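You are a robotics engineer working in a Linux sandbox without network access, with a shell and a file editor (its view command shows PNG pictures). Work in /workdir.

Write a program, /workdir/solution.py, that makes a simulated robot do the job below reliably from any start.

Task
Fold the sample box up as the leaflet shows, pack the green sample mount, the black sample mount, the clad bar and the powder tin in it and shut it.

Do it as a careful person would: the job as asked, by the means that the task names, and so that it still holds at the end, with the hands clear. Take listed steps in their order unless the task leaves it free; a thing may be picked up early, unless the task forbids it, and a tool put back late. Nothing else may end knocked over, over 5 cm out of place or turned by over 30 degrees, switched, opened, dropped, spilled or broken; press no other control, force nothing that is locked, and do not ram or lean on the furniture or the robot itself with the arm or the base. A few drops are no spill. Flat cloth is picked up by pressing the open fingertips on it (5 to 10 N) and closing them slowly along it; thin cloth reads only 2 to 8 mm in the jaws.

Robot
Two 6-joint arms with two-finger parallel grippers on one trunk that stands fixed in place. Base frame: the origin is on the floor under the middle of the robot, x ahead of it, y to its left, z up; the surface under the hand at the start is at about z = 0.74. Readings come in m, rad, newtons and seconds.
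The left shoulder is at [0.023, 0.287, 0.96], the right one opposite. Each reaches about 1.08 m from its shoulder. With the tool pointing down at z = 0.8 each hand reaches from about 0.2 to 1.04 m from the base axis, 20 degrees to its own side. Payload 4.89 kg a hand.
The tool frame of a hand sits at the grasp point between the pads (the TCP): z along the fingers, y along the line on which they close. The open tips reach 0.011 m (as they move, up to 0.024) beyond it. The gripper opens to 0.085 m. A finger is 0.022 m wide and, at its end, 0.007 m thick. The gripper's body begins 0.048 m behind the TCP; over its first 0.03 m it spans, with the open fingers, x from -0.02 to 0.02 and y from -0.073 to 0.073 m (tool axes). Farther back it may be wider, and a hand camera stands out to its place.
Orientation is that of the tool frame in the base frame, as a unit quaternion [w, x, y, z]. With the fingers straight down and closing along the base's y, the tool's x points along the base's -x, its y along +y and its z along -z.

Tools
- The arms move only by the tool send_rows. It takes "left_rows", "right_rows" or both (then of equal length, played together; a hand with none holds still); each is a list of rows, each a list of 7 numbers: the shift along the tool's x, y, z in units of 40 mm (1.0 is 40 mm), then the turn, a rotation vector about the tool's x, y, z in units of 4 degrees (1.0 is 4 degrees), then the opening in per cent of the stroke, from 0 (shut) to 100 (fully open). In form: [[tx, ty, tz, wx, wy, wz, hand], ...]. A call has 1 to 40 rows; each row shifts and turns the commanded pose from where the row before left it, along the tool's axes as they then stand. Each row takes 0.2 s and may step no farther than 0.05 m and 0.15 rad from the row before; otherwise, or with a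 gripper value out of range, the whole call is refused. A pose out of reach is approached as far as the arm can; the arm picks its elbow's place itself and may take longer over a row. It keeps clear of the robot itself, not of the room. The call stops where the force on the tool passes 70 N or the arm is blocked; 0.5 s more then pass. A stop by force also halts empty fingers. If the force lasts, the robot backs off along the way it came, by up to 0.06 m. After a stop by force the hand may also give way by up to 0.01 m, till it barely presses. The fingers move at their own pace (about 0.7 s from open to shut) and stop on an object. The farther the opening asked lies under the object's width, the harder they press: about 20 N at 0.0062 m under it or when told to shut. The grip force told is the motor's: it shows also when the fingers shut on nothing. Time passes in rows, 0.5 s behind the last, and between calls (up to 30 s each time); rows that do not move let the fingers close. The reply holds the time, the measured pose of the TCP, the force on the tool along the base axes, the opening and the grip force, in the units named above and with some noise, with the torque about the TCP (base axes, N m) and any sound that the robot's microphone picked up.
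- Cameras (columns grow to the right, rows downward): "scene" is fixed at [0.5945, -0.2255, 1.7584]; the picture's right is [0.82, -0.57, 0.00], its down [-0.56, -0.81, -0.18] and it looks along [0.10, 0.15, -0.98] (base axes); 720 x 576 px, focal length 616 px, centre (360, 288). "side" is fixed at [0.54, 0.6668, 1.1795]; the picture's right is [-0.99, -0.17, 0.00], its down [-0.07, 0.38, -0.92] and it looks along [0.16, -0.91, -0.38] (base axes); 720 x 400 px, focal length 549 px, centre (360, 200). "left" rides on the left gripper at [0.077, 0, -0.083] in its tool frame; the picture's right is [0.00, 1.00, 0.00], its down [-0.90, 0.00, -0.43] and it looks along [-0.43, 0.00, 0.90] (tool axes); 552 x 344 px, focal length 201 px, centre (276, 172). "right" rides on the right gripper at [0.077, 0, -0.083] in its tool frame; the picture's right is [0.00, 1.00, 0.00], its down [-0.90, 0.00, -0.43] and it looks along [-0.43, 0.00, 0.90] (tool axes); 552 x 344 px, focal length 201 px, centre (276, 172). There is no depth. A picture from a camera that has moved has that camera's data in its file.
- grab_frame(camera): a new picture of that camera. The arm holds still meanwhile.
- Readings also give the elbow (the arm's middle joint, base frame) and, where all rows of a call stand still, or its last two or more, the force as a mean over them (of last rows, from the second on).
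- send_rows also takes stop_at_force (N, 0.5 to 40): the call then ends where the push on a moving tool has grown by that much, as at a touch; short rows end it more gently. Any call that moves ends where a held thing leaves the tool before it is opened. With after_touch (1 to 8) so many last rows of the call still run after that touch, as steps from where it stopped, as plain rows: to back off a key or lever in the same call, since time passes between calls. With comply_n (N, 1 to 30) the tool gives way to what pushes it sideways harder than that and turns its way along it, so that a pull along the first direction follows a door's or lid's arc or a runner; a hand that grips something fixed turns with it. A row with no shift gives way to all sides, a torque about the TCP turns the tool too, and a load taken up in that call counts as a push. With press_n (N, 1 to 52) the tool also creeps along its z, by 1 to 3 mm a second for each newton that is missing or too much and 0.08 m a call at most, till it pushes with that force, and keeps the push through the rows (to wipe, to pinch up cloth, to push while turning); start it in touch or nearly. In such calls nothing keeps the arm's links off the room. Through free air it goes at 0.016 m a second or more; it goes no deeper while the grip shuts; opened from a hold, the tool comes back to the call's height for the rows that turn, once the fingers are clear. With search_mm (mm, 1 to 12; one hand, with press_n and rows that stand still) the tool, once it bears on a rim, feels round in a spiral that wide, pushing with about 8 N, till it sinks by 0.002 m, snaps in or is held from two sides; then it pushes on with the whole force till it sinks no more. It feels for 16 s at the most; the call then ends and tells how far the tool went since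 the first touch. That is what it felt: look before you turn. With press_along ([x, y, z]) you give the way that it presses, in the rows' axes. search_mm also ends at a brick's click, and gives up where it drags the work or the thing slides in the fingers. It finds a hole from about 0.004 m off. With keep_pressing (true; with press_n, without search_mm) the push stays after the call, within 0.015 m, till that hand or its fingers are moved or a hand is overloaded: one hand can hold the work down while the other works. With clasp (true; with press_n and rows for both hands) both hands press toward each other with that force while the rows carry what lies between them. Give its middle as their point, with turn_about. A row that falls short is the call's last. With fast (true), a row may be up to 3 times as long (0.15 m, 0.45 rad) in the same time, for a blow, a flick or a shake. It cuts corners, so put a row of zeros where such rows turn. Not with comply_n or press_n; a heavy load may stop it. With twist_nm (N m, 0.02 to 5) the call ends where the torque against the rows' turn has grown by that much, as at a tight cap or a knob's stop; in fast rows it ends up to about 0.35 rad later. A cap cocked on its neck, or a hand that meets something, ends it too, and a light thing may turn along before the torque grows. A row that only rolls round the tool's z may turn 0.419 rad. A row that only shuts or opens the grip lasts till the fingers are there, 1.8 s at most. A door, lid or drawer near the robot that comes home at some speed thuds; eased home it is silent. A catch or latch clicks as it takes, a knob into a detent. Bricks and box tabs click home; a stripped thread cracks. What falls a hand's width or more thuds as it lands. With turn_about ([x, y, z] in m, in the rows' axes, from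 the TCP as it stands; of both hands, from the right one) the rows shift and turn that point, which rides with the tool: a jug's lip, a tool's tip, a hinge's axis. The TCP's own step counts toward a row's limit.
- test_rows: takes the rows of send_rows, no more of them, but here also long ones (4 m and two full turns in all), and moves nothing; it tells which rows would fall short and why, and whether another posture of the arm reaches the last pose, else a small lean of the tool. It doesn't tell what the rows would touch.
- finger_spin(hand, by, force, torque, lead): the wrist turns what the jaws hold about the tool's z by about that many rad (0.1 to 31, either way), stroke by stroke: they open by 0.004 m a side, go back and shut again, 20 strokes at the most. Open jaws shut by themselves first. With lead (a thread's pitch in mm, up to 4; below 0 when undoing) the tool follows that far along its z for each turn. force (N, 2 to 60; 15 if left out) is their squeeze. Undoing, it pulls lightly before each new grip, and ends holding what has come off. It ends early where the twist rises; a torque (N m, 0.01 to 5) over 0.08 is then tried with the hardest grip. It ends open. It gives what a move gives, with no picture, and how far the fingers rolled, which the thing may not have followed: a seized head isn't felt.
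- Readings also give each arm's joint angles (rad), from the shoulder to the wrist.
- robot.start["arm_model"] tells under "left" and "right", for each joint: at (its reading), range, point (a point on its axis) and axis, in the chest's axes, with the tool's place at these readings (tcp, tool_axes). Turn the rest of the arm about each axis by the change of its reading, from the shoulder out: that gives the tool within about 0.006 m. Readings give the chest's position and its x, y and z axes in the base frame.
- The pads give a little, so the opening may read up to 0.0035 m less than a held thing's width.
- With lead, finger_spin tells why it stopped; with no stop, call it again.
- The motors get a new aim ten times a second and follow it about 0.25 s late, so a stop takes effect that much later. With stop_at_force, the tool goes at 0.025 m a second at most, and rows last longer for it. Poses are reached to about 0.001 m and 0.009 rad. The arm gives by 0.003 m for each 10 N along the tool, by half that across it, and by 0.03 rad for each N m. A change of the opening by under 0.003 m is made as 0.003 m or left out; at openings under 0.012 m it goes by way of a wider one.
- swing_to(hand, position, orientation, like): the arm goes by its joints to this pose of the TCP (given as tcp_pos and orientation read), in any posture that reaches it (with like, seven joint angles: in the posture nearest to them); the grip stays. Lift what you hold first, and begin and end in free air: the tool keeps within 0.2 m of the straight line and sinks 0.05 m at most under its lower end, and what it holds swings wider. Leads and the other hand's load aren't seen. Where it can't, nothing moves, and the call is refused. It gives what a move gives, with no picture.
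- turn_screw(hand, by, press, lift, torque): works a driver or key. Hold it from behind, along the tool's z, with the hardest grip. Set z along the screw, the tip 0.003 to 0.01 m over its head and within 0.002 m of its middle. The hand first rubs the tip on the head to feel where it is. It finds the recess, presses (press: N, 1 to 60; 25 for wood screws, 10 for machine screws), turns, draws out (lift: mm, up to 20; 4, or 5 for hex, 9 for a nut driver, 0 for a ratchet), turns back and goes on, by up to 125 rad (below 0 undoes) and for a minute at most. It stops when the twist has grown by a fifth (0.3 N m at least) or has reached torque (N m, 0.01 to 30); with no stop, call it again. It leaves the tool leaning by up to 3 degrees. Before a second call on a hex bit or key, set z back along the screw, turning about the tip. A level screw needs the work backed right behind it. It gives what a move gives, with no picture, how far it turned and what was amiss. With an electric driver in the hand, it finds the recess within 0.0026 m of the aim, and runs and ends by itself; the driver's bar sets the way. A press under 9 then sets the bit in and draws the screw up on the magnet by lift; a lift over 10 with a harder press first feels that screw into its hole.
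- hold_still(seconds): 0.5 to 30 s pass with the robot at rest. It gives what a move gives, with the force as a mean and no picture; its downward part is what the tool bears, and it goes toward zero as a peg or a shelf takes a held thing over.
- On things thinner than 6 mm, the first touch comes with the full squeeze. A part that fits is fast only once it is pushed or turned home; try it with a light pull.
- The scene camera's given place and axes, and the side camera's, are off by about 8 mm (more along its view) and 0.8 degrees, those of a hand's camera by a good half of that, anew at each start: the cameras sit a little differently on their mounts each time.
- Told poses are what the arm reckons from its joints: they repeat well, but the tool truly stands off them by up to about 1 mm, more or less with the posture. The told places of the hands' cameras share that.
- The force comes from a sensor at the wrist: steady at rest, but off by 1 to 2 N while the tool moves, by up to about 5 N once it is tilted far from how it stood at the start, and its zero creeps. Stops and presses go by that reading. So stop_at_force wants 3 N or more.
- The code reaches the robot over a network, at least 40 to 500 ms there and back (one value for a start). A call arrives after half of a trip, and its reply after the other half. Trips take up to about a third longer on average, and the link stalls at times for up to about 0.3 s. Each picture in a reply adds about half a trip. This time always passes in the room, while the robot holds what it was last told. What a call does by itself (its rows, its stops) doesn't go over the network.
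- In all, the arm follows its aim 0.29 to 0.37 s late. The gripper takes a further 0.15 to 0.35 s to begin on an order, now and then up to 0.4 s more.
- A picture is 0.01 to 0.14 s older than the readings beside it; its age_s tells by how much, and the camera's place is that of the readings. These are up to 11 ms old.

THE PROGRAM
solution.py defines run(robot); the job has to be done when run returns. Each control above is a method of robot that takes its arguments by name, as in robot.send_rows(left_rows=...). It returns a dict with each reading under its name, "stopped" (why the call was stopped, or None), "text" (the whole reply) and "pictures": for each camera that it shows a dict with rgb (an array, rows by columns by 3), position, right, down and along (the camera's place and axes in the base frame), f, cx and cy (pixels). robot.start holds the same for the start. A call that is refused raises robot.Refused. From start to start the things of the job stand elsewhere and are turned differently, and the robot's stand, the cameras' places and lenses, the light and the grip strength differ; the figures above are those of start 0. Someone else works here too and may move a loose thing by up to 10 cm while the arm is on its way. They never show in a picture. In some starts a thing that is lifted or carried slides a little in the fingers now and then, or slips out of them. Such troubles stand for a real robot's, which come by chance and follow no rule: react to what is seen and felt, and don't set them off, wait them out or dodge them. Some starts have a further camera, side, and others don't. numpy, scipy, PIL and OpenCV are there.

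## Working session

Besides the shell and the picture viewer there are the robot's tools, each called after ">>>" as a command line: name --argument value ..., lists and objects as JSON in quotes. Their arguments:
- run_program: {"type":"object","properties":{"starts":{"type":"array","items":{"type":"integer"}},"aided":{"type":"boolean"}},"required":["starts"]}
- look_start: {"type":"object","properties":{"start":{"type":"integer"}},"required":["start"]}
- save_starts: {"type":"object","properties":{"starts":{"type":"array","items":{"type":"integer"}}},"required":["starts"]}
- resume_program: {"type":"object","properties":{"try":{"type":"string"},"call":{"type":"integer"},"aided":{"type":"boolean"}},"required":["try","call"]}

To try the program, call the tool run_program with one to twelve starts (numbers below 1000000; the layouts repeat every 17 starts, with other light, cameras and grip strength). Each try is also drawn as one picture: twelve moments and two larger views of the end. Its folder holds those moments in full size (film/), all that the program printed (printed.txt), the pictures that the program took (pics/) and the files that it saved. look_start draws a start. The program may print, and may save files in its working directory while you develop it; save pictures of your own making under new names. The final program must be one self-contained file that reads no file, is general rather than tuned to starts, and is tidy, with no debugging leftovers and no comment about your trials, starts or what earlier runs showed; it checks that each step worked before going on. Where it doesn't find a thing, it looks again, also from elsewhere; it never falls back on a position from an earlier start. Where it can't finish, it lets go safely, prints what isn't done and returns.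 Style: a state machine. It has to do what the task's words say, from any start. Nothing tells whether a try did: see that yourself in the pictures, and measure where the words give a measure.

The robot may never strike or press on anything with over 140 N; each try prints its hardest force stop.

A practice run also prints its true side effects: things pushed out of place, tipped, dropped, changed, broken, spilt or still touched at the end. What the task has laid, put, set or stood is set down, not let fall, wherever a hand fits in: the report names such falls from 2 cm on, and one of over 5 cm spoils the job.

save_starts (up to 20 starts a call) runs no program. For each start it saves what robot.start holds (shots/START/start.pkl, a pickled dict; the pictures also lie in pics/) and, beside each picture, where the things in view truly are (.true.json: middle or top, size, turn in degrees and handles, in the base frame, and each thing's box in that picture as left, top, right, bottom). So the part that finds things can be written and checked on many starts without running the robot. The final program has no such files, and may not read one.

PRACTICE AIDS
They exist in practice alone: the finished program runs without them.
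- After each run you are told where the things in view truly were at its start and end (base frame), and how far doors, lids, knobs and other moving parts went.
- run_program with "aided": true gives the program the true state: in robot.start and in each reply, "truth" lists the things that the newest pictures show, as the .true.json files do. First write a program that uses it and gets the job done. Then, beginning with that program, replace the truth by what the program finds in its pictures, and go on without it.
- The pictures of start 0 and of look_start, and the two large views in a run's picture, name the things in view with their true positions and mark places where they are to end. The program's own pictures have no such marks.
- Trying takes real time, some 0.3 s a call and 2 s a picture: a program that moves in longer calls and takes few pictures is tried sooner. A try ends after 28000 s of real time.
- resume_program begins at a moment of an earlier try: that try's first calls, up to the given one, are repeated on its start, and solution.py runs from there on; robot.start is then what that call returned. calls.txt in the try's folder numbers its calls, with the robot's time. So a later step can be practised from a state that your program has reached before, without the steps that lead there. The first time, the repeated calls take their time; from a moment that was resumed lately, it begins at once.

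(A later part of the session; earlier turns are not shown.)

View /workdir/dev/o.png

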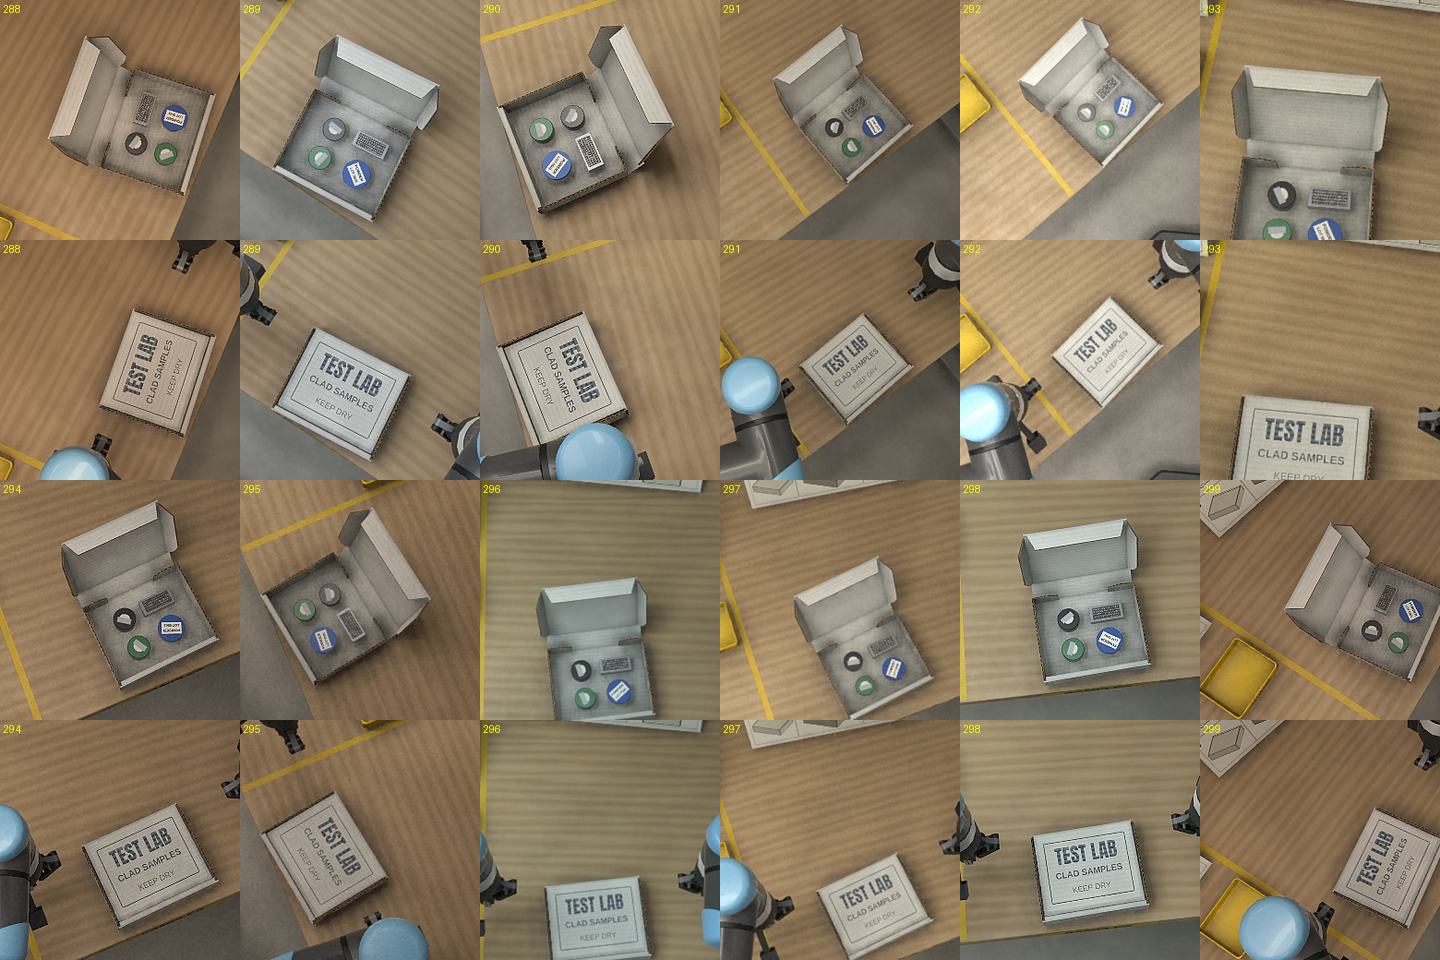

